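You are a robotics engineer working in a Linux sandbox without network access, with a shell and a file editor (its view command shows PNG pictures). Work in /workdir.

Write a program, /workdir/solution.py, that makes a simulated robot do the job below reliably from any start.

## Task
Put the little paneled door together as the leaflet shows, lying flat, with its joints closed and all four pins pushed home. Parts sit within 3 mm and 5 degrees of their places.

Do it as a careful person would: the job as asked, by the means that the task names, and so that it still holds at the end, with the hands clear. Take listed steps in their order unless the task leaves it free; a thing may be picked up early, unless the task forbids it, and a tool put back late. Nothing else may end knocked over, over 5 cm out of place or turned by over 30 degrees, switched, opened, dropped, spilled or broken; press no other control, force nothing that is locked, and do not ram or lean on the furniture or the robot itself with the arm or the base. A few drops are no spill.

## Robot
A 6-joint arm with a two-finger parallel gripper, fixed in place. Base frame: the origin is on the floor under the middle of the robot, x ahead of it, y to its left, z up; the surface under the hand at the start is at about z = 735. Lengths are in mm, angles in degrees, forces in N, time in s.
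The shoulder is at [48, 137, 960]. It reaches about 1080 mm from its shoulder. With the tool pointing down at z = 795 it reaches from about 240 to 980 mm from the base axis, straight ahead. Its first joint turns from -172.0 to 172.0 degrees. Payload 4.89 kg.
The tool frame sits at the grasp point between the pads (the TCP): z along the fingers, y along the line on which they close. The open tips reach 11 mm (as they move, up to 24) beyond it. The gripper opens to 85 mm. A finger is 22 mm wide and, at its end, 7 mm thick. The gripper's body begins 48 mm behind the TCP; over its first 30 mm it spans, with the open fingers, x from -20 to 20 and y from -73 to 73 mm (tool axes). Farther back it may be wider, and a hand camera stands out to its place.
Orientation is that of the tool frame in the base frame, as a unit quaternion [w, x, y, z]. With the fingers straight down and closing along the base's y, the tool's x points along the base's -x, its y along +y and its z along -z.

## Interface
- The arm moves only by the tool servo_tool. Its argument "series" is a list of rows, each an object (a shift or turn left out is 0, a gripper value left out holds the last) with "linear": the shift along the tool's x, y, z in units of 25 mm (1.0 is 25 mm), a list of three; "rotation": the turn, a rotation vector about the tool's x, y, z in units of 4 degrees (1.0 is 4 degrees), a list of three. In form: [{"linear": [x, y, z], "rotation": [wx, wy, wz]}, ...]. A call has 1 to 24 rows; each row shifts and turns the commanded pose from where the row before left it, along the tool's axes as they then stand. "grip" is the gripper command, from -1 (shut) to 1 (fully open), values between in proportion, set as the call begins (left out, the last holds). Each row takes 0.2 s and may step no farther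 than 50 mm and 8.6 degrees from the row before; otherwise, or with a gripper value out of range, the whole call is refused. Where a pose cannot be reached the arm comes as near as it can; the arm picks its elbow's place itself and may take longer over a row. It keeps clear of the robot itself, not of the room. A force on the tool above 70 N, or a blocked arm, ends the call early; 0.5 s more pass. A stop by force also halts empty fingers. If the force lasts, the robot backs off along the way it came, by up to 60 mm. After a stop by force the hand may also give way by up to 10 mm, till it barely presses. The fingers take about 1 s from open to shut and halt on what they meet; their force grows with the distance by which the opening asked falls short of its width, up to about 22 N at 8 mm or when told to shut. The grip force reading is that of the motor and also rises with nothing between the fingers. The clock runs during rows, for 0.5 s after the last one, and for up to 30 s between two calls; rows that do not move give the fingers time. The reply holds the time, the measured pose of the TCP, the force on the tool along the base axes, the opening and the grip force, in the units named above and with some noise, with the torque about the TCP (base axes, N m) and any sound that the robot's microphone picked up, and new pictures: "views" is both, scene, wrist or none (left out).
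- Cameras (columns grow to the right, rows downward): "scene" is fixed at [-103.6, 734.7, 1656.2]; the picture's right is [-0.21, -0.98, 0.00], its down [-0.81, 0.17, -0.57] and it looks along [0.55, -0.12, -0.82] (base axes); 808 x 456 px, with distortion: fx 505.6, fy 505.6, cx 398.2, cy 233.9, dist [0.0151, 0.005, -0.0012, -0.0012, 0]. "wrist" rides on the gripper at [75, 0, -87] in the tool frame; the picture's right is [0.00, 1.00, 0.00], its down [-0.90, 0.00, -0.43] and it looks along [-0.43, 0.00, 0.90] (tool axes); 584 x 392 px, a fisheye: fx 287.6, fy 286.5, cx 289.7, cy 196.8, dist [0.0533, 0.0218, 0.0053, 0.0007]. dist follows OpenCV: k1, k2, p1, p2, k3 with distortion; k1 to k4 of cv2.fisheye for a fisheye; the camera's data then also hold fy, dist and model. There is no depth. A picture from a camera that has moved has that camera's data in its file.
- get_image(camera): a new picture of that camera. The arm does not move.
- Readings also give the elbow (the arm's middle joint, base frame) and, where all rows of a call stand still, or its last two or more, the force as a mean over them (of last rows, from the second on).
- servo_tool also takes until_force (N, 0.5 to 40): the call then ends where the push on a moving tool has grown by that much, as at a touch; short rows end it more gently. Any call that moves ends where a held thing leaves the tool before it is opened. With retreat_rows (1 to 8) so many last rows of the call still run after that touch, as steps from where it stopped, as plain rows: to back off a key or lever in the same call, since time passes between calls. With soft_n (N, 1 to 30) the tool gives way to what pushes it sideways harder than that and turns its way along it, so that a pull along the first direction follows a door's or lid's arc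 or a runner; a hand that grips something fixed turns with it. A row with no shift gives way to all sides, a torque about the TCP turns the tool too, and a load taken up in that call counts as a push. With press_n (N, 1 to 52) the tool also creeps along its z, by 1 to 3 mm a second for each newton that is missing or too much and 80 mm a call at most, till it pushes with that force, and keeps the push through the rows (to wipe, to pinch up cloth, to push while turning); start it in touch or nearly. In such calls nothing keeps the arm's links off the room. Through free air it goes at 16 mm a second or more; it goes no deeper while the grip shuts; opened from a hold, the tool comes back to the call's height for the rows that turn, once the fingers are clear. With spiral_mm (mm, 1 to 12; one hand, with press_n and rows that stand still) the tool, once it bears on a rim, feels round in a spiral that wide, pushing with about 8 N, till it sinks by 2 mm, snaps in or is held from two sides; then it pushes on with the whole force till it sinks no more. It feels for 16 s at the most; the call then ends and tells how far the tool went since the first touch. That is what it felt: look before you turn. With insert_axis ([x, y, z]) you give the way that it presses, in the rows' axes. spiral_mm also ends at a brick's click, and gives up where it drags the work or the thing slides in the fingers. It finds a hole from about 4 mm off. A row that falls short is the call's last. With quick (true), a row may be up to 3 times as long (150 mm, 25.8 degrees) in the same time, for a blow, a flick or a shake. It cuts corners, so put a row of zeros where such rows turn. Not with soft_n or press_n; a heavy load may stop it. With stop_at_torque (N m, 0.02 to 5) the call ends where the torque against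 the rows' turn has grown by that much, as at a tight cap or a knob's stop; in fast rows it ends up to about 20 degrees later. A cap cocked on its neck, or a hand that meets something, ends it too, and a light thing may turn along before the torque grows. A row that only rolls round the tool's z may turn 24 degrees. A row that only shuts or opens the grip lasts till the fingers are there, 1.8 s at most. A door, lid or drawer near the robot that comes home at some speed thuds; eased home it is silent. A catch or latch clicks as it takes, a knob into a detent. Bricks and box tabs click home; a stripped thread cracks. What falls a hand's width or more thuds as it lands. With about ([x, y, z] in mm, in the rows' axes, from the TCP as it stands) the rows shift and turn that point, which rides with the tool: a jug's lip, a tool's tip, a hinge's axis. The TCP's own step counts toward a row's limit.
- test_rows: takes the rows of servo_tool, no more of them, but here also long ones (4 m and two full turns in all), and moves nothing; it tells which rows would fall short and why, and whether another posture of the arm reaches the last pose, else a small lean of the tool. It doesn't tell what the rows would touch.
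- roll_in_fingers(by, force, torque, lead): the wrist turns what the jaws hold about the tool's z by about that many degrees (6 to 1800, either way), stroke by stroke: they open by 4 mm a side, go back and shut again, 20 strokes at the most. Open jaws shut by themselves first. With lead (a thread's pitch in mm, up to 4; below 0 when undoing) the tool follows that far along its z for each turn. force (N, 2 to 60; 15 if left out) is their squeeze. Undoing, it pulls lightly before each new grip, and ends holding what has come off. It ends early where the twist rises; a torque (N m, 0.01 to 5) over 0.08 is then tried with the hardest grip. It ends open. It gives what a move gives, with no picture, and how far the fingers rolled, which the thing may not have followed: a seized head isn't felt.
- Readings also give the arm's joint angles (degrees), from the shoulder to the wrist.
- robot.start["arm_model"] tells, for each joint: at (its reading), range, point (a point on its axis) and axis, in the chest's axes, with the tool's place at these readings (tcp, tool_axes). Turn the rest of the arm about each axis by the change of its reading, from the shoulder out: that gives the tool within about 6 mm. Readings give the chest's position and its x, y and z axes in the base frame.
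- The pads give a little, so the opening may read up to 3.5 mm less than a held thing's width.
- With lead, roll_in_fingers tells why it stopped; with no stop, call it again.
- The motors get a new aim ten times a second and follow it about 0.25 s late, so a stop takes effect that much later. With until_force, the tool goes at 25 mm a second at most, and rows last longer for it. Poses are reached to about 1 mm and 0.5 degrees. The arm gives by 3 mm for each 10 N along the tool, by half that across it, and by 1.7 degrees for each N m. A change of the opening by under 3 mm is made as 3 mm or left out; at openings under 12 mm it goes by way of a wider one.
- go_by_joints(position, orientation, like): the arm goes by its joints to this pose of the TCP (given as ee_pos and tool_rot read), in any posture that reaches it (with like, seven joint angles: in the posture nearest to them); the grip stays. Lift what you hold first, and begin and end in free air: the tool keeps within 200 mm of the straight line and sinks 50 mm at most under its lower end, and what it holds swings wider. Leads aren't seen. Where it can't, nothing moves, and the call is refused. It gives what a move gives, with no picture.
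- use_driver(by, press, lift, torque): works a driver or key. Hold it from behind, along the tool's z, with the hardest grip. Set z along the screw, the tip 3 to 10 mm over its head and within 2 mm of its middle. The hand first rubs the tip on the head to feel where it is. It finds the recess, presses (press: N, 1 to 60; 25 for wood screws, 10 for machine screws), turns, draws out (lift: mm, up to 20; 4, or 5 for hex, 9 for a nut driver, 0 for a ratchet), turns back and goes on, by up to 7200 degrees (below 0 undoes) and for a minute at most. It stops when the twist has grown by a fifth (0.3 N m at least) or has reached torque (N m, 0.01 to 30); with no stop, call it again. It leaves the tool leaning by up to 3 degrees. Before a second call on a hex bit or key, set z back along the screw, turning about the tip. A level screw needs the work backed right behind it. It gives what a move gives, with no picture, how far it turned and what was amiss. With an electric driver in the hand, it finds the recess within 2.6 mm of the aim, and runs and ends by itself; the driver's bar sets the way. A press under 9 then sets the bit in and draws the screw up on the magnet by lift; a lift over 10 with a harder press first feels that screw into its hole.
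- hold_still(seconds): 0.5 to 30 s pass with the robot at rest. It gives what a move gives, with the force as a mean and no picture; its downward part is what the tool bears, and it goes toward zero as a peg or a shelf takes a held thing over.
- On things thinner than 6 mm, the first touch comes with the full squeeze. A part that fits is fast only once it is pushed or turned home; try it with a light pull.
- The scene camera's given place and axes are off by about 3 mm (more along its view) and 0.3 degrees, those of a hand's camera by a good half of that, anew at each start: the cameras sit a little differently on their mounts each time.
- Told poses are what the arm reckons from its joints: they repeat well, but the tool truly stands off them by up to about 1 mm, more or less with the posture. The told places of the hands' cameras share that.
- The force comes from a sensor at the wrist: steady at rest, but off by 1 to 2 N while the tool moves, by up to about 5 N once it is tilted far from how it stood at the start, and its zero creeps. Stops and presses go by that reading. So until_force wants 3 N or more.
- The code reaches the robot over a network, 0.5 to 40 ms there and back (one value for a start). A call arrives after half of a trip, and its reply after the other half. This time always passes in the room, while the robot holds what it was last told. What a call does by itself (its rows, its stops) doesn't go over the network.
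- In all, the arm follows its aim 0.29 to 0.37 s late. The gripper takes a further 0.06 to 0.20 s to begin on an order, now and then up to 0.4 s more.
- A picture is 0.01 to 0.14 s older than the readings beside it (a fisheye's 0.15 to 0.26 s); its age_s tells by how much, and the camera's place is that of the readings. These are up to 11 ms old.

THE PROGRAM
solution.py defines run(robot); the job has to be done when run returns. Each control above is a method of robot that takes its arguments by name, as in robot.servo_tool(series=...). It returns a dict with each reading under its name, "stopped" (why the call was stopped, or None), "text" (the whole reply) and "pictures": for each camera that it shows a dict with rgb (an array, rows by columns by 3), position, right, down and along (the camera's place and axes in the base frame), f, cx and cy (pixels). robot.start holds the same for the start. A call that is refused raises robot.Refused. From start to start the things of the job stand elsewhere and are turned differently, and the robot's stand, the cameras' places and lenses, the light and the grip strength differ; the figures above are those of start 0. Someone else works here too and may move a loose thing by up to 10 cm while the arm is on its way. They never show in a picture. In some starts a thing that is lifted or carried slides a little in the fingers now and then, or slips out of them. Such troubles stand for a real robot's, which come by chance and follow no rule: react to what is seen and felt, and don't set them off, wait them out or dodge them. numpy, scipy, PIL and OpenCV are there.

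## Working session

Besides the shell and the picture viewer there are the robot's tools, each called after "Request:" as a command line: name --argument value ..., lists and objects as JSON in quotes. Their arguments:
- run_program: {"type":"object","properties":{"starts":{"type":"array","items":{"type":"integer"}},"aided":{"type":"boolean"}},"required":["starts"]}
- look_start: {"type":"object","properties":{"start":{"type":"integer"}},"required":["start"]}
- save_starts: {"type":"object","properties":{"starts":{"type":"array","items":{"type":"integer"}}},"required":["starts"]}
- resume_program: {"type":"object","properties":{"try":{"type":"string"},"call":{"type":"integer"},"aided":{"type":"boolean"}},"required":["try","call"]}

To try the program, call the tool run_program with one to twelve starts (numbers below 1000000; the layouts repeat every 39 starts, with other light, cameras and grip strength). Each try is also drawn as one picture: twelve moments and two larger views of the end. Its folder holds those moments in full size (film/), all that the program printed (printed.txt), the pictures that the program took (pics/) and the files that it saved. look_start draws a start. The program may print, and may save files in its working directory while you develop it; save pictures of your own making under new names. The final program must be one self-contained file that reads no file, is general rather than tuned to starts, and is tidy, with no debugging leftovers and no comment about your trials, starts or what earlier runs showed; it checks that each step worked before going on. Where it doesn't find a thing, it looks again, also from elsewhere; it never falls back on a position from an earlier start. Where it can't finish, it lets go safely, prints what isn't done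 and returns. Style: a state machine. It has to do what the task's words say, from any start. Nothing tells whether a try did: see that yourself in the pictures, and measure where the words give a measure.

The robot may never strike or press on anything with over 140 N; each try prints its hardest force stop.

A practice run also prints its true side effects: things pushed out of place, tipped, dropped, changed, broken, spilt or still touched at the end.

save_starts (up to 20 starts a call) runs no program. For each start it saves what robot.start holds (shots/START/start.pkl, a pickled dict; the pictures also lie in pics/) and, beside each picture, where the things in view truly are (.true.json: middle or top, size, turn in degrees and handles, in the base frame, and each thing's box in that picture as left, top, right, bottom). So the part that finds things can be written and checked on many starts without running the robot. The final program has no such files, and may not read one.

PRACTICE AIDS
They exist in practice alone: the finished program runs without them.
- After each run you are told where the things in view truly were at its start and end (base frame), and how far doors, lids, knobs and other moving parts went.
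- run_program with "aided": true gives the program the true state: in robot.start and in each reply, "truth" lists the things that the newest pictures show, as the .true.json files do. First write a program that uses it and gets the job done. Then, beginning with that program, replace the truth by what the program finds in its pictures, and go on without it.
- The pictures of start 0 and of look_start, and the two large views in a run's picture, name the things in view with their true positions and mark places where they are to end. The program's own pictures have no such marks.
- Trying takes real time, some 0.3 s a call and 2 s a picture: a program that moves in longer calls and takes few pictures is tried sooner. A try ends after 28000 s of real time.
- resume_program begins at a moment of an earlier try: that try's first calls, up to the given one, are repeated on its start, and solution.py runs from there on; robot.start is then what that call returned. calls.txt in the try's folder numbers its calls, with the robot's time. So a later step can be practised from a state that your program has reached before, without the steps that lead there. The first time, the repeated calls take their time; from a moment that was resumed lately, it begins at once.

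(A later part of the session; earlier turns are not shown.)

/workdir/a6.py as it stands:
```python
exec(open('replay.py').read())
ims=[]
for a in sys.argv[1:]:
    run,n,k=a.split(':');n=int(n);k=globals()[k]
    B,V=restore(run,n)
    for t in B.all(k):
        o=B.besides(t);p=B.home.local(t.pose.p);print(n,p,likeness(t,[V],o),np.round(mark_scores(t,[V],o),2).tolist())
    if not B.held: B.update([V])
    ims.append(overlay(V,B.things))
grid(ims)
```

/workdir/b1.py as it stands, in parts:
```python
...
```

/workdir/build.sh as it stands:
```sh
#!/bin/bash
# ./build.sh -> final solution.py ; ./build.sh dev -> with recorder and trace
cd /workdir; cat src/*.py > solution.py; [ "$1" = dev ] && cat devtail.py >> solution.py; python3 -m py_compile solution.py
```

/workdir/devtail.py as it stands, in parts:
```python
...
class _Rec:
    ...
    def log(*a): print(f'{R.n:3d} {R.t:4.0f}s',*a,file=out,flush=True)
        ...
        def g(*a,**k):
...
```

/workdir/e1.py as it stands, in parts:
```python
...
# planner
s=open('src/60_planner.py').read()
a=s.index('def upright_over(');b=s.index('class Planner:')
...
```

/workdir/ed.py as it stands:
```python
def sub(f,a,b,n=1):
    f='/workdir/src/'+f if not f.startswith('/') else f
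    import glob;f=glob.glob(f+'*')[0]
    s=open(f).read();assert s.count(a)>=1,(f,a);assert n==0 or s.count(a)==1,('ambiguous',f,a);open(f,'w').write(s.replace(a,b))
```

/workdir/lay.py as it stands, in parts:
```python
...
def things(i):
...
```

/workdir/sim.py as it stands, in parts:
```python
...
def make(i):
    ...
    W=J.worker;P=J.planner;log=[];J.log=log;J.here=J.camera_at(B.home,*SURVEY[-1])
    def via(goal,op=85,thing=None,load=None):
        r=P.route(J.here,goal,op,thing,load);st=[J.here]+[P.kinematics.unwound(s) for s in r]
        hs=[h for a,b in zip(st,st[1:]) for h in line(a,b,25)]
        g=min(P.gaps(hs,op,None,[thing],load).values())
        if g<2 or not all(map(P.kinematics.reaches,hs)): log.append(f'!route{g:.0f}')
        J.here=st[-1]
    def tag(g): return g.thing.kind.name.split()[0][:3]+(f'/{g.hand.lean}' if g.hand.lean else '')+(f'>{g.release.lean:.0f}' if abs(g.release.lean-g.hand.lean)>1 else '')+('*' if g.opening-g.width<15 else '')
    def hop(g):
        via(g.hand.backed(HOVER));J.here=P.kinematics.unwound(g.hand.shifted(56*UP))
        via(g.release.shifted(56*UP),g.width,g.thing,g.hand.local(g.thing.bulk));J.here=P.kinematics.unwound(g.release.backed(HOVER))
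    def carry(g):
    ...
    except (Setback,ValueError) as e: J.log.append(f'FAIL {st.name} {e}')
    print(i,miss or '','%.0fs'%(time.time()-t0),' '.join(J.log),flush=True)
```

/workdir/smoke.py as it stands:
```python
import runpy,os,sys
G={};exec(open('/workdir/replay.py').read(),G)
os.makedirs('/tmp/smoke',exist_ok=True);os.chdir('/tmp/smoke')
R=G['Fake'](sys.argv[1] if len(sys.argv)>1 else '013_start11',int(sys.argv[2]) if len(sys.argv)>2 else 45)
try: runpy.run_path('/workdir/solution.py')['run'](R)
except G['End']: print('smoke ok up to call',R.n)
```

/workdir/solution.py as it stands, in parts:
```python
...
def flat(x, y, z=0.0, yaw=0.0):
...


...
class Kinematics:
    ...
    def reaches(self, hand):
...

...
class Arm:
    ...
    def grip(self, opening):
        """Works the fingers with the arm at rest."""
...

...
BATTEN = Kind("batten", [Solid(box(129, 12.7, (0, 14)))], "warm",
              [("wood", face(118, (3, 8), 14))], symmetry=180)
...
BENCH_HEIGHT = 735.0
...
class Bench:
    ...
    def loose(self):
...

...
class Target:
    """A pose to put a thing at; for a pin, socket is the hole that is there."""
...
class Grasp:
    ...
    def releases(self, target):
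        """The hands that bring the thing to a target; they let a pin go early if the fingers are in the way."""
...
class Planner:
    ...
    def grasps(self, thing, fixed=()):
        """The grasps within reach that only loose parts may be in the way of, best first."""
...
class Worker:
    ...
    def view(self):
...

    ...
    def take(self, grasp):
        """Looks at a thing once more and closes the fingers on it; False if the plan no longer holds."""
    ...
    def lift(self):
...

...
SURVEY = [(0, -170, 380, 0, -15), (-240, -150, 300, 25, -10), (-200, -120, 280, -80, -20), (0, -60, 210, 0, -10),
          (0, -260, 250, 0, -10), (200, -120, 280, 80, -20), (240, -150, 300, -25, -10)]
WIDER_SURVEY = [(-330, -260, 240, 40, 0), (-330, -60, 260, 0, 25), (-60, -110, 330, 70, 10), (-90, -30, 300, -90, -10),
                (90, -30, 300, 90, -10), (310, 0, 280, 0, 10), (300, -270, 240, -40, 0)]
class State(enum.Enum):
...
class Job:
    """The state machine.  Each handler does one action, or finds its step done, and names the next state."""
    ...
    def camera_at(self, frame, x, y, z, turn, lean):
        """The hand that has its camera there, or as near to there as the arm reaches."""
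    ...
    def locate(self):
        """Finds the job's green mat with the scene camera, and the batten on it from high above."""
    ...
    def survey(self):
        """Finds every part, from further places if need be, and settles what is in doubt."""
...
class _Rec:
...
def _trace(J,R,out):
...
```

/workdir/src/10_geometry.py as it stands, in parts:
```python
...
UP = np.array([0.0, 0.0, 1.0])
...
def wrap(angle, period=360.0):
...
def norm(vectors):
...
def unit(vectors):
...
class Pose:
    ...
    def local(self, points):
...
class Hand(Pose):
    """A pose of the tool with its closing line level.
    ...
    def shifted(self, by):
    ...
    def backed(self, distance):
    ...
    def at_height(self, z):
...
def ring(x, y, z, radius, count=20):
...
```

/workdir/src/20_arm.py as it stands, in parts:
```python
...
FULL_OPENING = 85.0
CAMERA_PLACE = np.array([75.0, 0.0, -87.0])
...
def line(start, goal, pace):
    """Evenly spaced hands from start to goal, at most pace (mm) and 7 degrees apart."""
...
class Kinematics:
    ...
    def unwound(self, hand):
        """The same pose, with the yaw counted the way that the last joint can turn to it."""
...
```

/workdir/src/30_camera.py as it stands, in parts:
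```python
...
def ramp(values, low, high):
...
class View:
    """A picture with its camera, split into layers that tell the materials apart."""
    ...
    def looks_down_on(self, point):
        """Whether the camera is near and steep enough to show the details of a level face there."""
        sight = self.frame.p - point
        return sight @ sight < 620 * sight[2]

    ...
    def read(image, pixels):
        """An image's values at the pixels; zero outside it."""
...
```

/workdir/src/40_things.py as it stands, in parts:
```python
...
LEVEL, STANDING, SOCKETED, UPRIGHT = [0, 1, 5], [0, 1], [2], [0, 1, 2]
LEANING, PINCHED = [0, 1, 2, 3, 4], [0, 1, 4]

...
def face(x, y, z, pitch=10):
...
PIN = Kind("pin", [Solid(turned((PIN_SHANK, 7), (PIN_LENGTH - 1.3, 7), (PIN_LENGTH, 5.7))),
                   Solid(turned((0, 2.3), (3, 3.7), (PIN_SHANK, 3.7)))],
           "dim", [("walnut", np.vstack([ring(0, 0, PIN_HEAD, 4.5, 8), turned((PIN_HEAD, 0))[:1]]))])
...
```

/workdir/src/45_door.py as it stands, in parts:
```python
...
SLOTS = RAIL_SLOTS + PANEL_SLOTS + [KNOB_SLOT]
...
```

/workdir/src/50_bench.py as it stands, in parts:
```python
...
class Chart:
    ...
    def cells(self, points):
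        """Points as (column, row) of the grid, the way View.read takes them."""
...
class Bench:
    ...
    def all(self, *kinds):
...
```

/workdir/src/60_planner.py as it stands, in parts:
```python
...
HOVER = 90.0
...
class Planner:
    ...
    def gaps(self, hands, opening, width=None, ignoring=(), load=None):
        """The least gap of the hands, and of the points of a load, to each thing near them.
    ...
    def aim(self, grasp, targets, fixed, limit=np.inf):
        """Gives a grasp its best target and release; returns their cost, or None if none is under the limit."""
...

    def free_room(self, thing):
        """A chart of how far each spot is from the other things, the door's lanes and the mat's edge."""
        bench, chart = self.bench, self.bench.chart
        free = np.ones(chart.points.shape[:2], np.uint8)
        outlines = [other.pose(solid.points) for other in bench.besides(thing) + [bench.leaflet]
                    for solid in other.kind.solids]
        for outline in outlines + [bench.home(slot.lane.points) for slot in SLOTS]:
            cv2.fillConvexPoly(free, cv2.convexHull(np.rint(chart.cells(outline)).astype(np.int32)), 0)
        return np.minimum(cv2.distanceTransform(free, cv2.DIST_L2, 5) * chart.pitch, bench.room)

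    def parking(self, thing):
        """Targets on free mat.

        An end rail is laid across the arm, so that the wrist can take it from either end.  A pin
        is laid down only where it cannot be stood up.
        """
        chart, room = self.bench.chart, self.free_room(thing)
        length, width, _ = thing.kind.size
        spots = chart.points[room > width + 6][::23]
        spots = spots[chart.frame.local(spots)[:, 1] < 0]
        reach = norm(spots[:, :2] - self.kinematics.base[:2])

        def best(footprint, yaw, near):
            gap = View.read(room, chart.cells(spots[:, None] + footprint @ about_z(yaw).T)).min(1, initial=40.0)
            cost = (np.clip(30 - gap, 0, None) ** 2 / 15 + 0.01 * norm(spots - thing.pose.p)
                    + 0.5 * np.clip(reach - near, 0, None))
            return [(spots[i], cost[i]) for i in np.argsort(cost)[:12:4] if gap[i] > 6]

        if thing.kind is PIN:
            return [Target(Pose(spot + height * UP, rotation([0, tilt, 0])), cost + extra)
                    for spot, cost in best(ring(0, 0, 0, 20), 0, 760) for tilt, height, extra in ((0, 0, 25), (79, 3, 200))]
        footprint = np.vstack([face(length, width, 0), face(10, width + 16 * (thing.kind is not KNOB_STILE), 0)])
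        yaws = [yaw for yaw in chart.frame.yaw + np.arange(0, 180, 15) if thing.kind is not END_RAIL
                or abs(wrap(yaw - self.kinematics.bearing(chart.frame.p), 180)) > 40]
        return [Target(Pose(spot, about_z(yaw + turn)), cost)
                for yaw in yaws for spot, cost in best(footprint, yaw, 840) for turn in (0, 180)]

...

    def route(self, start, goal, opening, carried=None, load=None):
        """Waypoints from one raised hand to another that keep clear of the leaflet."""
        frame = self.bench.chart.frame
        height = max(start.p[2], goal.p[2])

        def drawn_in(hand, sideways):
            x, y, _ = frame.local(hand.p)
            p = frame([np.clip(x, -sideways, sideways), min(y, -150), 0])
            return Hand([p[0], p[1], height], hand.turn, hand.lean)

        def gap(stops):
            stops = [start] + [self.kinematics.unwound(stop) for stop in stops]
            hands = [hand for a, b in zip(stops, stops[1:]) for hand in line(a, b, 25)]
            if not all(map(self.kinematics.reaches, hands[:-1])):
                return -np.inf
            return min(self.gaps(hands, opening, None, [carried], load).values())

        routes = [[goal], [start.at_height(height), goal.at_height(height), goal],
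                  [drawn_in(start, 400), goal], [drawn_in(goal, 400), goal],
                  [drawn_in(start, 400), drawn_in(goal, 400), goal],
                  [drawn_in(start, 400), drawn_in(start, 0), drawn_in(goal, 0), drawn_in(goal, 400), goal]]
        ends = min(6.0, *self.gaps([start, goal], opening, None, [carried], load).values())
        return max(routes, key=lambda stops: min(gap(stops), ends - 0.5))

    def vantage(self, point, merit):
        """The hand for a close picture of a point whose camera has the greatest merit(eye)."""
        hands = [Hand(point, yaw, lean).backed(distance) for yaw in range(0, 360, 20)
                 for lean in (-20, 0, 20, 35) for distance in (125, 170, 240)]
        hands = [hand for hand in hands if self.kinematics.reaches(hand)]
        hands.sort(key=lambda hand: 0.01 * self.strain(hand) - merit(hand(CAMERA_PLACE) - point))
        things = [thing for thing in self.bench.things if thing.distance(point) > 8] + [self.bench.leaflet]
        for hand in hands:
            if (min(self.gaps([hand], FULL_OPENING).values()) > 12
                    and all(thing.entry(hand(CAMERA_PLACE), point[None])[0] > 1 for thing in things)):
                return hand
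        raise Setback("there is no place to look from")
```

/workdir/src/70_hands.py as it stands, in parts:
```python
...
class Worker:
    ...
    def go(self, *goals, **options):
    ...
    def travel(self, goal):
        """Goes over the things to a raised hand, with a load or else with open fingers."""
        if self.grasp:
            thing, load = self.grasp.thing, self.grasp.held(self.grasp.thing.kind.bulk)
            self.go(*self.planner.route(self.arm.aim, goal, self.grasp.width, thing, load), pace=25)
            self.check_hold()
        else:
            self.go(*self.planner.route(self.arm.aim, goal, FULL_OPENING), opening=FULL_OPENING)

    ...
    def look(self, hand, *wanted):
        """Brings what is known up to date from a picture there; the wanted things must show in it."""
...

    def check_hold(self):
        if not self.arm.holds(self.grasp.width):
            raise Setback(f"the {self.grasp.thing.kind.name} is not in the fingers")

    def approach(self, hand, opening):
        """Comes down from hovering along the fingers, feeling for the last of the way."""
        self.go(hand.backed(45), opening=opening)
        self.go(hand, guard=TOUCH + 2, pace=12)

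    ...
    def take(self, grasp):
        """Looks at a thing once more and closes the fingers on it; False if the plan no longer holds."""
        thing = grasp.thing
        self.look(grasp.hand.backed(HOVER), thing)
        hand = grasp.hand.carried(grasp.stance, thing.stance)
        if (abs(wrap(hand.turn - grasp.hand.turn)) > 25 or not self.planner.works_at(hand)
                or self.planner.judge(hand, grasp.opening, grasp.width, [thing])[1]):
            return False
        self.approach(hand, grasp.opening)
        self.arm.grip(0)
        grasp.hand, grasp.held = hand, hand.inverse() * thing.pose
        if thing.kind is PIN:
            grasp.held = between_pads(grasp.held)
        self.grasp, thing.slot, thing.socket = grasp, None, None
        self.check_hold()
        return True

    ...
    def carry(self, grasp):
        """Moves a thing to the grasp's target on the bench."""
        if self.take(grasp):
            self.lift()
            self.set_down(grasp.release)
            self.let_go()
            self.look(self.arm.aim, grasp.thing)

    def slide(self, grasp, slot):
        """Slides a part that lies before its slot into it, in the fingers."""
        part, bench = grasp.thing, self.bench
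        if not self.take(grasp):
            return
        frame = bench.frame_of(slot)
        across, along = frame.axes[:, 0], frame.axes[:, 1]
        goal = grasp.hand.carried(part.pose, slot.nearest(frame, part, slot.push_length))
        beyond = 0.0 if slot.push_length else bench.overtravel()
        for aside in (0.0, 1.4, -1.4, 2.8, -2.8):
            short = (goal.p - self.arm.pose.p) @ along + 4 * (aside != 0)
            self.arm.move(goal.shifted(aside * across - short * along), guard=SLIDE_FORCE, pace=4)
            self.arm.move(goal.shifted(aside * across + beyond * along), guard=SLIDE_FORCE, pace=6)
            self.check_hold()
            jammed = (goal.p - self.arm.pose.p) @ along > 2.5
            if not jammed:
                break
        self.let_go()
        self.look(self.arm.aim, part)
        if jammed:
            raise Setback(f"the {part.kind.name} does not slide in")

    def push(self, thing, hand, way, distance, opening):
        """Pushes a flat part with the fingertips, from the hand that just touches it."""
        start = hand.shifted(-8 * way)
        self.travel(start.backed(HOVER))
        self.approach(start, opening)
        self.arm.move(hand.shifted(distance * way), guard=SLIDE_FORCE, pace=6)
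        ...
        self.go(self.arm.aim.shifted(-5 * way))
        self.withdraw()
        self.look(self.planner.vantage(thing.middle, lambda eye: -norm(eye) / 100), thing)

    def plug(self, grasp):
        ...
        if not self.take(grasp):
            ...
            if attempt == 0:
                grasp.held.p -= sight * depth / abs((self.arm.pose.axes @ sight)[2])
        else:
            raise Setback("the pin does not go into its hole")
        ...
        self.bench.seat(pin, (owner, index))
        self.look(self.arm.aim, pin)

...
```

Request:
run_program --starts '[37,22,6]' --aided true

```text
start 37: the program ran to its end; ended at 682 s after 363 calls; force stops 0; side effects: none; picture: runs/016_start37/film.png
truly, at the start (base frame, mm): knob stile middle [396.0, 444.0, 756.0], turned -48.0 degrees; drilled end rail middle [444.0, 566.0, 746.0], turned 26.0 degrees; drilled end rail middle [730.0, 356.0, 746.0], turned -56.0 degrees; double-grooved rail middle [587.0, 430.0, 746.0], turned -113.0 degrees; raised panel middle [458.0, 722.0, 746.0], turned -156.0 degrees; raised panel middle [561.0, 255.0, 746.0], turned -137.0 degrees; walnut pin middle [240.0, 480.0, 742.0], turned -155.0 degrees; walnut pin middle [139.0, 664.0, 751.0], turned -118.0 degrees; walnut pin middle [288.0, 701.0, 751.0], turned 118.0 degrees; walnut pin middle [491.0, 317.0, 751.0], turned 124.0 degrees; pin holder middle [254.0, 600.0, 750.0], turned -56.0 degrees; hinge stile middle [578.0, 576.0, 746.0], turned -51.0 degrees
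truly, at the end (base frame, mm): knob stile middle [477.0, 495.0, 756.0], turned 129.0 degrees; drilled end rail middle [472.0, 606.0, 746.0], turned -52.0 degrees; drilled end rail middle [584.0, 465.0, 746.0], turned 129.0 degrees; double-grooved rail middle [528.0, 535.0, 746.0], turned -51.0 degrees; raised panel middle [501.0, 571.0, 746.0], turned 128.0 degrees; raised panel middle [557.0, 501.0, 746.0], turned -51.0 degrees; walnut pin middle [425.0, 568.0, 753.0], turned -154.0 degrees; walnut pin middle [538.0, 427.0, 753.0], turned -154.0 degrees; walnut pin middle [519.0, 643.0, 753.0], turned 96.0 degrees; walnut pin middle [631.0, 503.0, 753.0], turned 147.0 degrees; hinge stile middle [579.0, 576.0, 746.0], turned -51.0 degrees; pin holder middle [254.0, 600.0, 750.0], turned -56.0 degrees; leaflet middle [702.0, 749.0, 868.0], turned -51.0 degrees
truly, parts that move: brown mailer right inner wall turns from 90 (shut) to 0 (open) degrees: -0 at the start, -0 to -0 on the way, -0 at the end; brown mailer right wall top turns from 90 (shut) to 0 (open) degrees: -0 at the start, -0 to -0 on the way, -0 at the end; brown mailer right outer wall turns from 90 (shut) to 0 (open) degrees: -0 at the start, -0 to -0 on the way, -0 at the end
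While sliding in the two panels: a move was stopped: stopped in row 4: the held thing left the tool; the commanded pose is now the measured one.
While sliding in the two panels: a move was stopped: stopped in row 4: the held thing left the tool; the commanded pose is now the measured one.
While pinning the knob side: the pin is not where it was.
The door is put together.

start 22: the program ran to its end; ended at 627 s after 343 calls; force stops 0; side effects: none; picture: runs/016_start22/film.png
truly, at the start (base frame, mm): knob stile middle [348.0, 554.0, 756.0], turned -18.0 degrees; drilled end rail middle [234.0, 752.0, 746.0], turned -179.0 degrees; drilled end rail middle [603.0, 446.0, 746.0], turned -96.0 degrees; double-grooved rail middle [391.0, 349.0, 746.0], turned 155.0 degrees; raised panel middle [239.0, 468.0, 746.0], turned 38.0 degrees; raised panel middle [478.0, 251.0, 746.0], turned 91.0 degrees; walnut pin middle [345.0, 697.0, 751.0], turned 31.0 degrees; walnut pin middle [291.0, 392.0, 751.0], turned 156.0 degrees; walnut pin middle [456.0, 712.0, 749.0], turned 138.0 degrees; walnut pin middle [414.0, 757.0, 751.0], turned 12.0 degrees; pin holder middle [162.0, 639.0, 750.0], turned -51.0 degrees; hinge stile middle [472.0, 611.0, 746.0], turned -51.0 degrees
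truly, at the end (base frame, mm): knob stile middle [371.0, 530.0, 756.0], turned 129.0 degrees; drilled end rail middle [366.0, 641.0, 746.0], turned -51.0 degrees; drilled end rail middle [478.0, 501.0, 746.0], turned 129.0 degrees; double-grooved rail middle [422.0, 571.0, 746.0], turned 129.0 degrees; raised panel middle [393.0, 607.0, 746.0], turned -52.0 degrees; raised panel middle [449.0, 536.0, 746.0], turned 129.0 degrees; walnut pin middle [319.0, 603.0, 753.0], turned 2.0 degrees; walnut pin middle [431.0, 463.0, 753.0], turned 150.0 degrees; walnut pin middle [524.0, 538.0, 753.0], turned 149.0 degrees; walnut pin middle [412.0, 679.0, 753.0], turned -9.0 degrees; hinge stile middle [472.0, 612.0, 746.0], turned -51.0 degrees; pin holder middle [162.0, 639.0, 750.0], turned -52.0 degrees; leaflet middle [598.0, 763.0, 868.0], turned -49.0 degrees
truly, parts that move: brown mailer right inner wall turns from 90 (shut) to 0 (open) degrees: -0 at the start, -0 to -0 on the way, -0 at the end; brown mailer right wall top turns from 90 (shut) to 0 (open) degrees: -0 at the start, -0 to -0 on the way, -0 at the end; brown mailer right outer wall turns from 90 (shut) to 0 (open) degrees: -0 at the start, -0 to -0 on the way, -0 at the end
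While fitting the three rails: a move was stopped: stopped in row 5: the held thing left the tool; the commanded pose is now the measured one.
While fitting the knob stile: a move was stopped: stopped in row 8: the held thing left the tool; the commanded pose is now the measured one.
The door is put together.

start 6: the program ran to its end; ended at 639 s after 341 calls; force stops 0; side effects: none; picture: runs/016_start6/film.png
truly, at the start (base frame, mm): knob stile middle [635.0, -185.0, 756.0], turned 120.0 degrees; drilled end rail middle [604.0, 125.0, 746.0], turned -32.0 degrees; drilled end rail middle [811.0, -324.0, 746.0], turned 168.0 degrees; double-grooved rail middle [953.0, -155.0, 746.0], turned 32.0 degrees; raised panel middle [694.0, 278.0, 746.0], turned -95.0 degrees; raised panel middle [763.0, -111.0, 746.0], turned 145.0 degrees; walnut pin middle [527.0, 261.0, 751.0], turned 86.0 degrees; walnut pin middle [427.0, 135.0, 751.0], turned 94.0 degrees; walnut pin middle [690.0, 106.0, 751.0], turned -130.0 degrees; walnut pin middle [609.0, -24.0, 751.0], turned -39.0 degrees; pin holder middle [480.0, 38.0, 750.0], turned -51.0 degrees; cherry sample middle [395.0, 290.0, 743.0], turned -54.0 degrees
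truly, at the end (base frame, mm): knob stile middle [688.0, -69.0, 756.0], turned 129.0 degrees; drilled end rail middle [683.0, 41.0, 746.0], turned -52.0 degrees; drilled end rail middle [795.0, -100.0, 746.0], turned 128.0 degrees; double-grooved rail middle [739.0, -29.0, 746.0], turned 128.0 degrees; raised panel middle [768.0, -64.0, 746.0], turned -53.0 degrees; raised panel middle [712.0, 6.0, 746.0], turned 128.0 degrees; walnut pin middle [731.0, 78.0, 753.0], turned 110.0 degrees; walnut pin middle [748.0, -136.0, 753.0], turned 42.0 degrees; walnut pin middle [635.0, 4.0, 753.0], turned -84.0 degrees; walnut pin middle [842.0, -63.0, 753.0], turned 9.0 degrees; hinge stile middle [791.0, 11.0, 746.0], turned -51.0 degrees; pin holder middle [480.0, 38.0, 750.0], turned -52.0 degrees; leaflet middle [952.0, 97.0, 868.0], turned -53.0 degrees
truly, parts that move: brown mailer right inner wall turns from 90 (shut) to 0 (open) degrees: -0 at the start, -0 to -0 on the way, -0 at the end; brown mailer right wall top turns from 90 (shut) to 0 (open) degrees: -0 at the start, -0 to -0 on the way, -0 at the end; brown mailer right back ear turns from 90 (shut) to 0 (open) degrees: 0 at the start, 0 to 0 on the way, 0 at the end; brown mailer right lid wing turns from 90 (shut) to 0 (open) degrees: 0 at the start, 0 to 0 on the way, 0 at the end; brown mailer right outer wall turns from 90 (shut) to 0 (open) degrees: -0 at the start, -0 to -0 on the way, -0 at the end
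While fitting the knob stile: the knob stile does not slide in.
The door is put together.
```

```bash
cd /workdir; ./tr.sh 016_start37 016_start22 016_start6; grep -B16 -A3 "SETBACK" runs/016_start6/trace.txt | cut -c1-150; grep -B3 "left the tool" runs/016_start{37,22}/trace.txt | cut -c1-190
```

```text
== 016_start37
ex:pin ca:pan ca:end sl:end ca:mid sl:mid ca:end sl:end pl:pin pr:pin pl:pin pr:pin ca:kno 
[157 SETBACK a move was stopped: stopped in row 4: the held thing left the tool; the commanded pose is now the measured one @ ['bring', 'carry', 'lift', 'go']]
 ca:kno ca:pan sl:pan pu:pan/8 ca:pan 
[222 SETBACK a move was stopped: stopped in row 4: the held thing left the tool; the commanded pose is now the measured one @ ['bring', 'carry', 'lift', 'go']]
 ca:pan sl:pan pu:pan/8 ca:kno sl:kno pl:pin/-40 [302 stop [-0.3, 0.3, 11.2]] [307 stop [0.3, 0.4, 10.1]] [310 stop [-0.2, -0.0, 8.5]] 
[317 SETBACK the pin is not where it was @ ['fit_pins', 'bring', 'plug', 'look']]
 pr:pin pl:pin pr:pin 
[363 END cpu 67]

== 016_start22
ex:pin ca:kno ca:mid [47 stop [65.1, -50.9, 0.2]] 
[47 SETBACK a move was stopped: stopped in row 5: the held thing left the tool; the commanded pose is now the measured one @ ['carry', 'set_down', 'travel', 'go']]
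 ca:mid sl:mid ca:end sl:end pl:pin ca:end sl:end pl:pin/40 pr:pin pl:pin pr:pin ca:pan sl:pan pu:pan/8 ca:pan sl:pan pu:pan/8 ca:kno [260 stop [152.7, 48.9, 0.7]] 
[260 SETBACK a move was stopped: stopped in row 8: the held thing left the tool; the commanded pose is now the measured one @ ['carry', 'set_down', 'travel', 'go']]
 ca:kno sl:kno pl:pin pr:pin pl:pin pr:pin 
[343 END cpu 63]

== 016_start6
ca:pan ca:end sl:end ca:mid/8 sl:mid pl:pin pl:pin ca:end sl:end pl:pin pr:pin pl:pin pr:pin ca:kno ca:pan sl:pan pu:pan/8 ca:pan sl:pan pu:pan/8 ca:kno sl:kno 
[275 SETBACK the knob stile does not slide in @ ['<lambda>', 'fit_parts', 'advance', 'slide']]
 pu:kno pl:pin pr:pin pl:pin pr:pin 
[341 END cpu 66]

256  484s   look knob stile(-0.8,-169.7,-180.0d) L0.99 err[0.3,1.0,-0.5d]
256  484s SLIDE knob stile(-0.8,-169.7,-180.0d) L0.99 err[0.3,1.0,-0.5d] turn30 lean0 op42 cost0 -> (-0,-129)
258  488s   look knob stile(-0.9,-169.4,-179.9d) L1.00 err[0.1,1.3,-0.4d]
260  492s     move ok miss [-0.2 -0.1  0.1] F [-1.  0.  1.] op42.3
261  494s     grip 21.5 24N
262  494s     move ok miss [-0.4 -0.5  0.4] F [-1.  0.  1.] op21.5
263  497s     move STOP stopped in row 8: the force on the tool  miss [ 0.7 -6.1  0.4] F [ 0. -2.  0.] op21.5
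264  498s     move ok miss [-0.5  0.3  0.2] F [-1. -0. -0.] op21.5
265  499s     move STOP stopped in row 2: the force on the tool  miss [-0.3 -6.   0.1] F [-0. -3. -0.] op21.5
266  500s     move ok miss [0.4 0.8 0.5] F [0. 1. 3.] op21.5
267  502s     move STOP stopped in row 2: the force on the tool  miss [ 1.  -6.7 -0.1] F [ 2. -3.  2.] op21.5
268  503s     move ok miss [-1.5  1.   0.1] F [-3.  1.  2.] op21.5
269  504s     move STOP stopped in row 2: the force on the tool  miss [-0.9 -6.1 -0.3] F [-0. -1.  1.] op21.5
270  505s     move ok miss [ 0.6  0.4 -0.3] F [1. 1. 0.] op21.5
271  506s     move STOP stopped in row 2: the force on the tool  miss [ 0.8 -7.2 -0.1] F [ 1. -2.  0.] op21.5
275  511s   look knob stile(-3.3,-130.4,179.9d) L1.00 err[0.1,1.4,-0.6d]
275  511s SETBACK the knob stile does not slide in @ ['<lambda>', 'fit_parts', 'advance', 'slide']
289  539s SURVEY mount [ 1.25  0.45 -0.35  0.11  0.12 -0.06] pads 1.09
289  539s       hinge stile(-0.5,0.7,-0.2d) L0.96 SET 
289  539s       batten(-0.0,32.7,0.0d) L1.00 
runs/016_start37/trace.txt-155  294s     move ok miss [-0.3 -0.3  0.4] F [-1. -0.  1.] op42.0
runs/016_start37/trace.txt-156  296s     grip 21.5 27N
runs/016_start37/trace.txt-157  297s     move STOP stopped in row 4: the held thing left th miss [-0.1 -0.3 -0.8] F [ 1. -1. -1.] op0.0
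runs/016_start37/trace.txt:157  297s SETBACK a move was stopped: stopped in row 4: the held thing left the tool; the commanded pose is now the measured one @ ['bring', 'carry', 'lift', 'go']
--
runs/016_start37/trace.txt-220  415s     move ok miss [ 0.4 -0.2  0.2] F [0. 0. 0.] op80.0
runs/016_start37/trace.txt-221  417s     grip 60.0 26N
runs/016_start37/trace.txt-222  418s     move STOP stopped in row 4: the held thing left th miss [-0.1 -0.2 -0.3] F [ 0. -1. -1.] op32.8
runs/016_start37/trace.txt:222  418s SETBACK a move was stopped: stopped in row 4: the held thing left the tool; the commanded pose is now the measured one @ ['bring', 'carry', 'lift', 'go']
--
runs/016_start22/trace.txt- 44  103s     move ok miss [-0.2 -0.3  0.8] F [ 0. -0.  0.] op60.5
runs/016_start22/trace.txt- 45  105s     grip 40.1 36N
runs/016_start22/trace.txt- 47  108s     move STOP stopped in row 5: the held thing left th miss [ 65.1 -50.9   0.2] F [ 1. -0.  0.] op3.6
runs/016_start22/trace.txt: 47  108s SETBACK a move was stopped: stopped in row 5: the held thing left the tool; the commanded pose is now the measured one @ ['carry', 'set_down', 'travel', 
--
runs/016_start22/trace.txt-257  473s     move ok miss [-0.1 -0.1  0.6] F [ 0. -1.  0.] op42.5
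runs/016_start22/trace.txt-258  474s     grip 21.6 37N
runs/016_start22/trace.txt-260  478s     move STOP stopped in row 8: the held thing left th miss [152.7  48.9   0.7] F [1. 0. 0.] op0.0
runs/016_start22/trace.txt:260  478s SETBACK a move was stopped: stopped in row 8: the held thing left the tool; the commanded pose is now the measured one @ ['carry', 'set_down', 'travel', 
```

View /workdir/runs/016_start37/film.png

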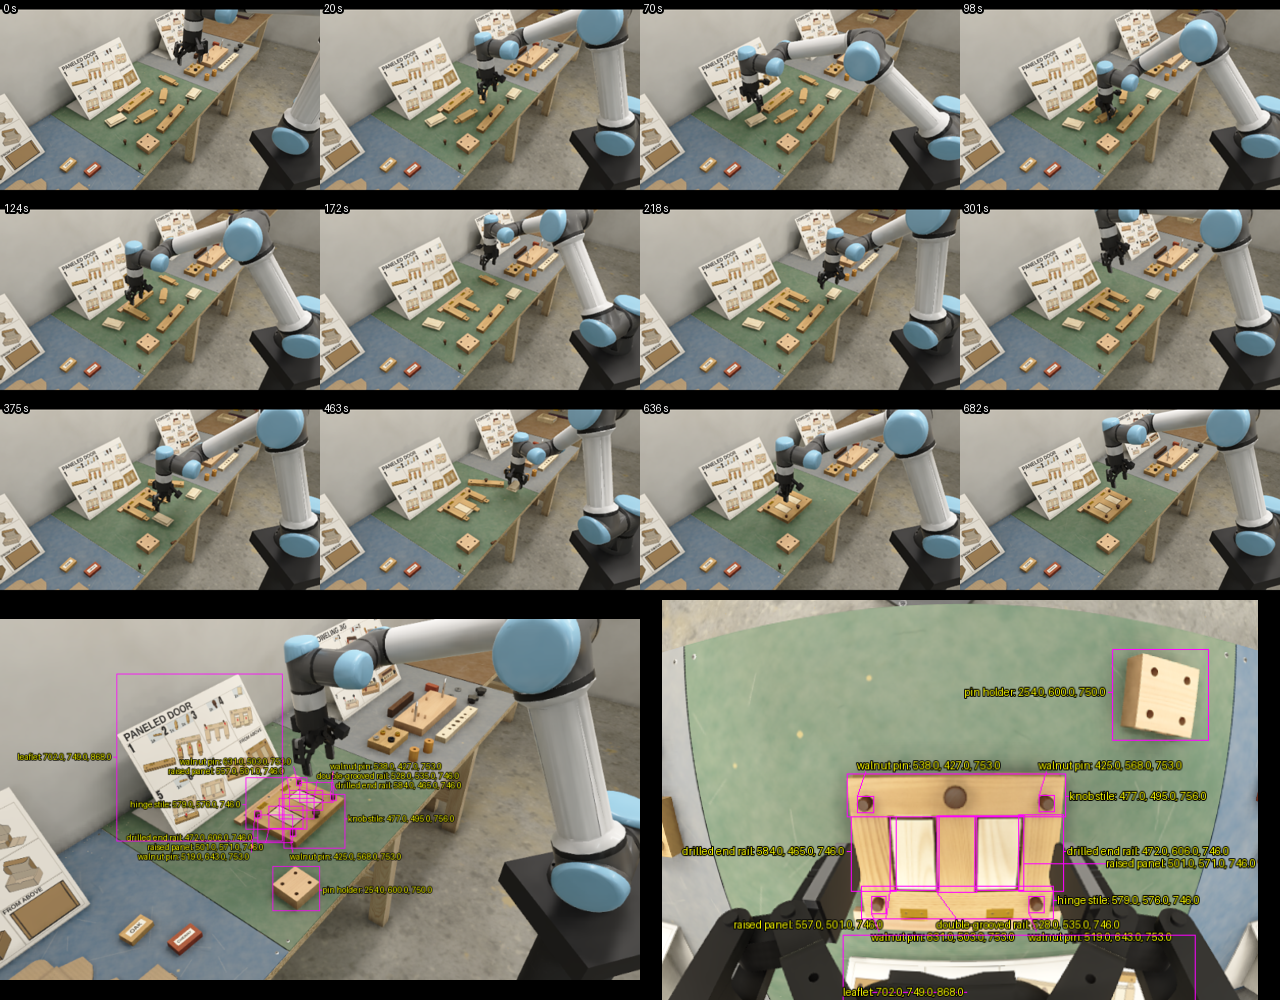

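```bash
cd /workdir; export OMP_NUM_THREADS=1 OPENBLAS_NUM_THREADS=1; awk '$1>=290 && $1<=340' runs/016_start37/trace.txt | grep -v "       [a-z]" | cut -c1-150; python3 b1.py 016_start37 pin 296 322;  awk '$1>=289 && $1<=341' runs/016_start6/trace.txt | grep -v "pin(\|grip\|move ok" | cut -c1-130
```

```text
292  549s   look knob stile(0.8,-128.9,-179.9d) L1.00 err[1.1,-0.3,-0.5d] SET
292  549s PLUG pin(-119.1,-328.1,z7.4,t92) L- err[16.8,-4.6,z9.4] turn167 lean-40 op34 cost9 -> (-89,-124)
294  554s   look pin(-119.2,-328.3,z6.5,t91) L1.00 err[16.6,-4.7,z8.5]
296  558s     move ok miss [ 0.1 -0.2 -0.2] F [ 1. -0.  1.] op33.5
297  560s     grip 14.0 27N
300  566s   load L1.0>1.0 step [-1.9 -0.1 -0.3] [-0.   0.5  0. ] true [(-2.0, 3, array([-1.4,  0.4]))]
302  569s     move STOP stopped in row 5: the force on the tool  miss [-0.3  0.3 11.2] F [-1. -1.  1.] op13.5
307  574s     move STOP stopped in row 5: the force on the tool  miss [ 0.3  0.4 10.1] F [-1. -0.  1.] op13.5
310  578s     move STOP stopped in row 5: the force on the tool  miss [-0.2 -0.   8.5] F [-1. -1.  1.] op13.5
313  581s     move ok miss [-0.1 -0.2  0.4] F [-0. -1.  2.] op13.5
317  586s SETBACK the pin is not where it was @ ['fit_pins', 'bring', 'plug', 'look']
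332  616s SURVEY mount [ 1.51 -0.07 -1.53  0.01  0.01  0.23] pads -0.8
332  616s PRESS pin(-89.1,-124.7,z2.0,t0) L1.00 err[0.7,-0.7,z0.0]
334  630s     grip 0.0 22N
336  634s     move STOP stopped in row 8: the force on the tool  miss [-0.6  0.3  6.9] F [-0. -1.  1.] op0.0
338  636s PLUG pin(-341.7,-289.5,z0.0,t0) L0.97 err[1.1,-1.2,z0.0] turn127 lean0 op34 cost0 -> (91,-124)
340  644s   look pin(-342.2,-289.5,z0.0,t0) L1.00 err[0.5,-1.2,z0.0]
300 walnu(-89.6,-125.4,z74,-102.4,t3) walnu(-90.1,-3.7,z18,147.6,t0) walnu(89.2,-3.0,z18,-161.4,t0)
317 walnu(-89.8,-124.0,z18,-102.4,t0) walnu(-90.1,-3.7,z18,147.6,t0) walnu(89.2,-3.0,z18,-161.4,t0)
320 walnu(-89.8,-124.0,z18,-102.4,t0) walnu(-90.1,-3.7,z18,147.6,t0) walnu(89.2,-3.0,z18,-161.4,t0)
289  539s SURVEY mount [ 1.25  0.45 -0.35  0.11  0.12 -0.06] pads 1.09
289  539s       hinge stile(-0.5,0.7,-0.2d) L0.96 SET 
289  539s       batten(-0.0,32.7,0.0d) L1.00 
289  539s       knob stile(-3.7,-130.6,-179.9d) L0.98 err[-0.3,1.2,-0.5d] 
289  539s       pin holder(-214.9,-225.2,0.0d) L0.99 
289  539s       end rail(88.0,-65.0,89.4d) L0.93 err[-0.0,1.5,0.9d] SET g1.0
289  539s       end rail(-91.8,-64.4,-90.7d) L1.00 err[0.2,2.1,0.8d] SET g4.2
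289  539s       middle rail(0.5,-64.6,-89.8d) L1.00 err[2.0,2.2,1.6d] SET 
289  539s       panel(44.3,-63.3,89.8d) L1.00 err[0.5,2.6,1.3d] SET 
289  539s       panel(-44.7,-63.4,89.9d) L1.00 err[1.9,2.2,1.3d] SET 
289  539s PUSH knob stile(-3.7,-130.6,-179.9d) L0.98 err[-0.3,1.2,-0.5d] lean0 d4.9 op85.0
293  550s     move STOP stopped in row 3: the force on the tool  miss [ 0.3 -5.2  0.1] F [-1. -1.  0.] op85.3
297  556s   look knob stile(-1.1,-129.6,179.9d) L0.99 err[0.3,1.2,-0.6d] SET
305  574s   load L1.0>1.0 step [ 1.7 -0.2 -0. ] [ 0.  -1.7  0. ] true [(1.0, 1, array([-0.6, -1.1]))]
315  591s     move STOP stopped in row 8: the force on the tool  miss [-0.1 -0.1  6.5] F [ 0. -1.  1.] op0.0
325  614s   load L1.0>1.0 step [-1.   0.2 -0. ] [-0.  -2.1  0. ] true [(0.0, 0, array([-1.3, -1.2]))]
335  630s     move STOP stopped in row 8: the force on the tool  miss [0.8 0.1 6.6] F [-0. -1.  2.] op0.0
339  636s   look
341  639s   look
341  639s END cpu 66
```

```bash
cd /workdir; export OMP_NUM_THREADS=1 OPENBLAS_NUM_THREADS=1; python3 a6.py 016_start37:300:PIN 016_start37:317:PIN
```

```text
300 [90.01 -2.92  2.  ] 1.0 [[1.0, 1.0]]
300 [-89.98  -3.79   2.  ] 0.9545454545454546 [[1.0, 1.0]]
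300 [-341.87 -289.68    0.  ] None [[0.0, 0.0]]
300 [ -89.17 -123.88   58.73] 0.8611111111111112 [[0.81, 1.0]]
317 [90.01 -2.92  2.  ] 1.0 [[1.0, 1.0]]
317 [-89.98  -3.79   2.  ] 1.0 [[1.0, 1.0]]
317 [-341.87 -289.68    0.  ] None [[0.0, 0.0]]
317 [ -89.29 -122.61    2.  ] 1.0 [[1.0, 1.0]]
```

View /workdir/v/a.png

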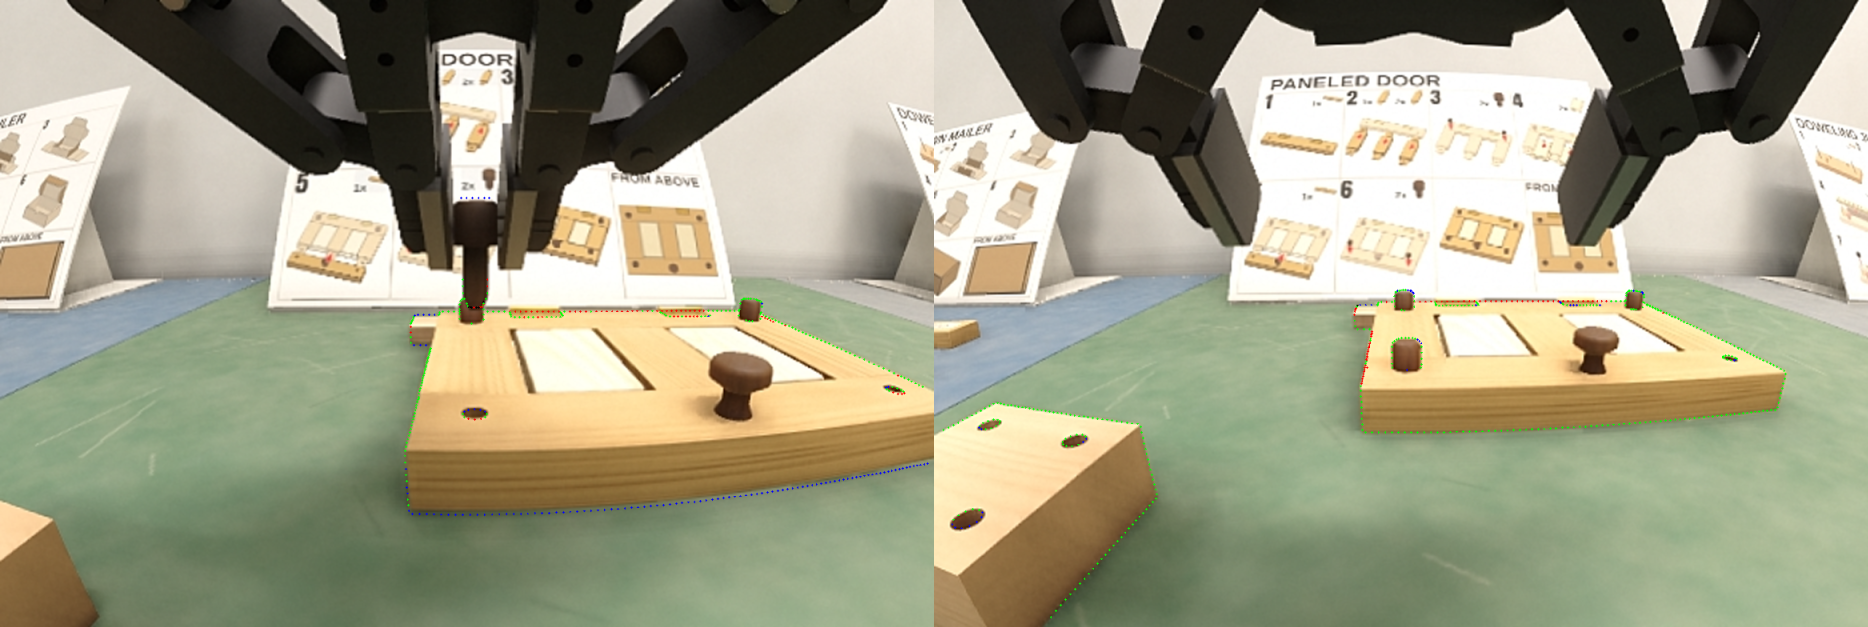

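```bash
cd /workdir; cat > e2.py <<'E'
exec(open('ed.py').read())
sub('30','return sight @ sight < 620 * sight[2]','return sight @ sight < 620 * sight[2] and sight[2] > 0.45 * norm(sight)')
sub('40','[0, 1, 2, 3, 4], [0, 1, 4]','[0, 1, 2, 3, 4], [0, 1, 2, 4]')
sub('70','''    def check_hold(self):''','''    def look_at(self, thing, hand=None):
        """Looks at a thing from that hand, or from another if there is none that looks down on it."""
        if hand is None or unit(hand(CAMERA_PLACE) - thing.middle)[2] < 0.65:
            hand = self.planner.vantage(thing.middle, lambda eye: unit(eye)[2] - norm(eye) / 150)
        self.look(hand, thing)

    def check_hold(self):''')
sub('70','''        self.look(grasp.hand.backed(HOVER), thing)
''','''        self.look_at(thing, grasp.hand.backed(HOVER))
''')
sub('70','''        self.go(hand.backed(45), opening=opening)
''','''        if norm(self.arm.aim.p - hand.backed(HOVER).p) > 12 or abs(wrap(self.arm.aim.turn - hand.turn)) > 8:
            self.travel(hand.backed(HOVER))
        self.go(hand.backed(45), opening=opening)
''')
sub('70','''        self.travel(start.backed(HOVER))
        self.approach(''','''        self.approach(''')
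sub('70','self.look(self.arm.aim, grasp.thing)','self.look_at(grasp.thing, self.arm.aim)')
sub('70','self.look(self.arm.aim, part)','self.look_at(part, self.arm.aim)')
sub('70','self.look(self.arm.aim, pin)','self.look_at(pin, self.arm.aim)')
sub('70','self.look(self.planner.vantage(thing.middle, lambda eye: -norm(eye) / 100), thing)','self.look_at(thing)')
sub('70','@ along > 2.5','@ along > 9')
sub('70','''                grasp.held.p -= sight * depth / abs((self.arm.pose.axes @ sight)[2])
''','''                steep = abs((self.arm.pose.axes @ sight)[2])
                grasp.held.p -= sight * depth * steep / (steep ** 2 + 0.1)
''')
sub('70','''            thing, load = self.grasp.thing, self.grasp.held(self.grasp.thing.kind.bulk)
            self.go(*self.planner.route(self.arm.aim, goal, self.grasp.width, thing, load), pace=25)
''','''            self.go(*self.planner.route(self.arm.aim, goal, self.grasp), pace=25)
''')
sub('70','self.planner.route(self.arm.aim, goal, FULL_OPENING)','self.planner.route(self.arm.aim, goal)')
sub('60','''    def free_room(self, thing):
        """A chart of how far each spot is from the other things, the door's lanes and the mat's edge."""''','''    def free_room(self, thing, slots=()):
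        """A chart of how far each spot is from the other things, the slots' lanes and the mat's edge."""''')
sub('60','for slot in SLOTS]:\n            cv2.fill','for slot in slots]:\n            cv2.fill')
sub('60','self.free_room(thing)\n','self.free_room(thing, SLOTS)\n')
s=open('src/60_planner.py').read()
a=s.index('    def route(');b=s.index('    def vantage(')
s=s[:a]+'''    def route(self, start, goal, grasp=None):
        """Waypoints from one raised hand to another that keep clear of the leaflet, with a grasp's load or none."""
        frame, height = self.bench.chart.frame, max(start.p[2], goal.p[2])
        hand = (grasp.width, None, [grasp.thing], grasp.held(grasp.thing.kind.bulk)) if grasp else (FULL_OPENING,)

        def drawn_in(stop, sideways):
            x, y, _ = frame.local(stop.p)
            p = frame([np.clip(x, -sideways, sideways), min(y, -150), 0])
            return Hand([p[0], p[1], height], stop.turn, stop.lean)

        def gap(stops):
            stops = [start] + [self.kinematics.unwound(stop) for stop in stops]
            hands = [between for a, b in zip(stops, stops[1:]) for between in line(a, b, 25)]
            if not all(map(self.kinematics.reaches, hands[:-1])):
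                return -np.inf
            return min(self.gaps(hands, *hand).values())

        routes = self.detours(start, self.kinematics.unwound(goal), grasp) if grasp else []
        routes += [[goal], [start.at_height(height), goal.at_height(height), goal],
                   [drawn_in(start, 400), goal], [drawn_in(goal, 400), goal],
                   [drawn_in(start, 400), drawn_in(goal, 400), goal],
                   [drawn_in(start, 400), drawn_in(start, 0), drawn_in(goal, 0), drawn_in(goal, 400), goal]]
        enough = min(6.0, *self.gaps([start, goal], *hand).values()) - 0.5
        return next((stops for stops in routes if gap(stops) >= enough), None) or max(routes, key=gap)

    def detours(self, start, goal, grasp, count=1500):
        """The routes by two stops that keep a load the most over free mat, where a slip does no harm."""
        kind, chart, room = grasp.thing.kind, self.bench.chart, self.free_room(grasp.thing)
        carried = start * grasp.held
        footprint = (ring(*carried.p, 18, 8) if kind is PIN else carried(face(*kind.size[:2], 0, 20))) - start.p
        ends = np.array([[*hand.p[:2], hand.turn, hand.lean] for hand in (start, goal)])
        random = np.random.default_rng(0)
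        shares = np.sort(random.uniform(-0.4, 1.4, (count, 2, 2)).clip(0, 1), 1).repeat(2, 2)
        stops = np.tile(ends[[0, 0, 0, 1]], (count, 1, 1))
        stops[:, 1:3] += shares * (ends[1] - ends[0])
        stops[:, 1:3, :2] += random.normal(0, 1, (count, 2, 2)) * random.uniform(0, 130, (count, 1, 1))
        legs = np.diff(stops, axis=1)
        passed = stops[:, :3, None] + np.linspace(0.05, 0.95, 10)[:, None] * legs[:, :, None]
        spots = ((passed[..., 0] + 1j * passed[..., 1])[..., None]
                 + np.exp(1j * np.radians(passed[..., 2:3] - start.turn)) * (footprint[:, 0] + 1j * footprint[:, 1]))
        free = View.read(room, chart.cells(np.stack([spots.real, spots.imag, 0 * spots.real], -1)))
        risk = 0.08 + ramp(free.min(-1), 14, 2) + 2 * (free < 2).mean(-1)
        cost = (np.maximum(norm(legs[..., :2]) / 25, norm(legs[..., 2:]) / 7) * risk.mean(-1)).sum(1)
        height = max(start.p[2], goal.p[2])
        return [[Hand([x, y, height], turn, lean) for x, y, turn, lean in stops[i, 1:3]] + [goal]
                for i in np.argsort(cost)[:12]]

'''+s[b:]
open('src/60_planner.py','w').write(s)
s=open('sim.py').read()
a=s.index('    def via(');b=s.index('    def tag(')
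s=s[:a]+'''    J.expo=[]
    def expo(st,g):
        room=P.free_room(g.thing);hs=[h for a,b in zip(st,st[1:]) for h in line(a,b,25)];k=g.thing.kind
        r=[View.read(room,B.chart.cells((h*g.held)(k.bulk))).min()<1 for h in hs];return sum(r),len(r)
    def via(goal,g=None):
        t0=time.time();r=P.route(J.here,goal,g);st=[J.here]+[P.kinematics.unwound(s) for s in r]
        hs=[h for a,b in zip(st,st[1:]) for h in line(a,b,25)]
        gp=min(P.gaps(hs,*((g.width,None,[g.thing],g.held(g.thing.kind.bulk)) if g else (85,))).values())
        if gp<2 or not all(map(P.kinematics.reaches,hs)): log.append(f'!route{gp:.0f}')
        if g: J.expo.append((g.thing.kind is PIN,*expo([st[0],st[-1]],g),*expo(st,g),time.time()-t0))
        J.here=st[-1]
'''+s[b:]
s=s.replace("via(g.release.shifted(56*UP),g.width,g.thing,g.hand.local(g.thing.bulk))","via(g.release.shifted(56*UP),g)")
s=s.replace("' '.join(J.log),flush=True)","' '.join(J.log),[np.array(J.expo)[np.array(J.expo)[:,0]==k,1:].sum(0).round().tolist() for k in (0,1)],flush=True)")
open('sim.py','w').write(s)
E
python3 e2.py; export OMP_NUM_THREADS=1 OPENBLAS_NUM_THREADS=1; python3 sim.py 0 1 2 3 & python3 sim.py 4 5 6 7; wait
```

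```text
0  25s end P:pin mid P:kno end pin pin/8 pan P:pin RAKE70/32 pan/8 kno pin pin [[45.0, 77.0, 18.0, 100.0, 1.0], [24.0, 62.0, 15.0, 97.0, 0.0]]
4  29s end P:pin end* P:pin P:pin mid pin pin P:kno pan pan kno pin pin [[35.0, 83.0, 18.0, 111.0, 1.0], [35.0, 81.0, 22.0, 120.0, 0.0]]
1  25s end P:pin mid end pin pin/8 P:kno pan pan kno pin pin [[15.0, 73.0, 7.0, 91.0, 1.0], [32.0, 62.0, 14.0, 100.0, 0.0]]
5  28s mid P:pan end P:kno P:pin P:pin end pin pin pan pan/16 kno pin pin [[30.0, 107.0, 10.0, 133.0, 1.0], [31.0, 66.0, 14.0, 99.0, 0.0]]
2  28s P:kno mid P:pin end P:pin end pin pin pan pan kno pin pin [[30.0, 98.0, 18.0, 116.0, 1.0], [32.0, 70.0, 17.0, 119.0, 0.0]]
6  31s P:pan end mid P:pin P:pin end pin pin P:kno pan pan kno pin pin [[29.0, 85.0, 14.0, 105.0, 1.0], [33.0, 68.0, 20.0, 115.0, 0.0]]
3  27s mid P:pan end P:pin P:pin end pin pin P:kno pan pan kno pin pin [[41.0, 84.0, 20.0, 109.0, 1.0], [31.0, 67.0, 19.0, 91.0, 0.0]]
7  22s mid end P:kno P:pin end pin pin pan pan kno pin pin [[28.0, 82.0, 9.0, 108.0, 1.0], [17.0, 43.0, 11.0, 56.0, 0.0]]
```

```bash
cd /workdir; cat > droptail.py <<'E'

def run(robot):
    R=_Rec(robot);J=Job(R);_trace(J,R,open('trace.txt','w'));W,B,P=J.worker,J.bench,J.planner
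    J.locate();J.survey();rng=np.random.default_rng(int(abs(B.things[3].pose.p[0])*10));used=set();out=[]
    if rng.random()<.5:
        st=State.HINGE_STILE
        while st is not State.HINGE_PINS: st=J.handlers[st]()
    for k in range(40):
        if len(out)==4: break
        pool=[t for t in B.loose() if t not in used and (t.kind is PIN)==(len(out)==3) and not t.socket]
        under=[t for t in B.things if t not in used and t.kind is not PIN and norm(t.pose.p[:2])<850 and t.kind is not BATTEN]
        if not pool: continue
        a=pool[rng.integers(len(pool))];b=under[rng.integers(len(under))]
        if a is b: continue
        d=b.kind.size[:2]+(0 if a.kind is PIN else 15)
        p=b.pose([*rng.uniform(-d,d),0]);tg=[Target(flat(*p[:2],BENCH_HEIGHT+56,rng.uniform(0,360)))]
        gs=[g for g in P.grasps(a) if not g.blockers and abs(g.hand.lean)<10]
        if not gs or B.home.local(p)[1]>10: continue
        g=gs[0];rel=[h for h in g.releases(tg[0]) if J.arm.kinematics.reaches(h) and min(P.gaps([h],60,None,[a],g.held(a.kind.bulk)).values())>5]
        if not rel: continue
        try:
            if not W.take(g): continue
            W.lift();W.travel(rel[0])
        except Setback as e: J.log('lost',e)
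        if not W.grasp: continue
        J.arm.grip(85);W.grasp=None;B.things.remove(a);used|={a,b};W.go(J.arm.aim.shifted(60*UP))
        n0=R.n
        for hand in filter(None,(J.camera_at(B.home,*pl) for pl in SURVEY+WIDER_SURVEY)):
            W.travel(hand);W.view()
        out.append((n0,R.n,a.kind.name,b.kind.name,p));J.log('DROP',out[-1]);_pickle.dump(out,open('drops.pkl','wb'))
E
./build.sh dev; cat droptail.py >> solution.py; python3 smoke.py 015_start11 18
```

```text
smoke ok up to call 18
```

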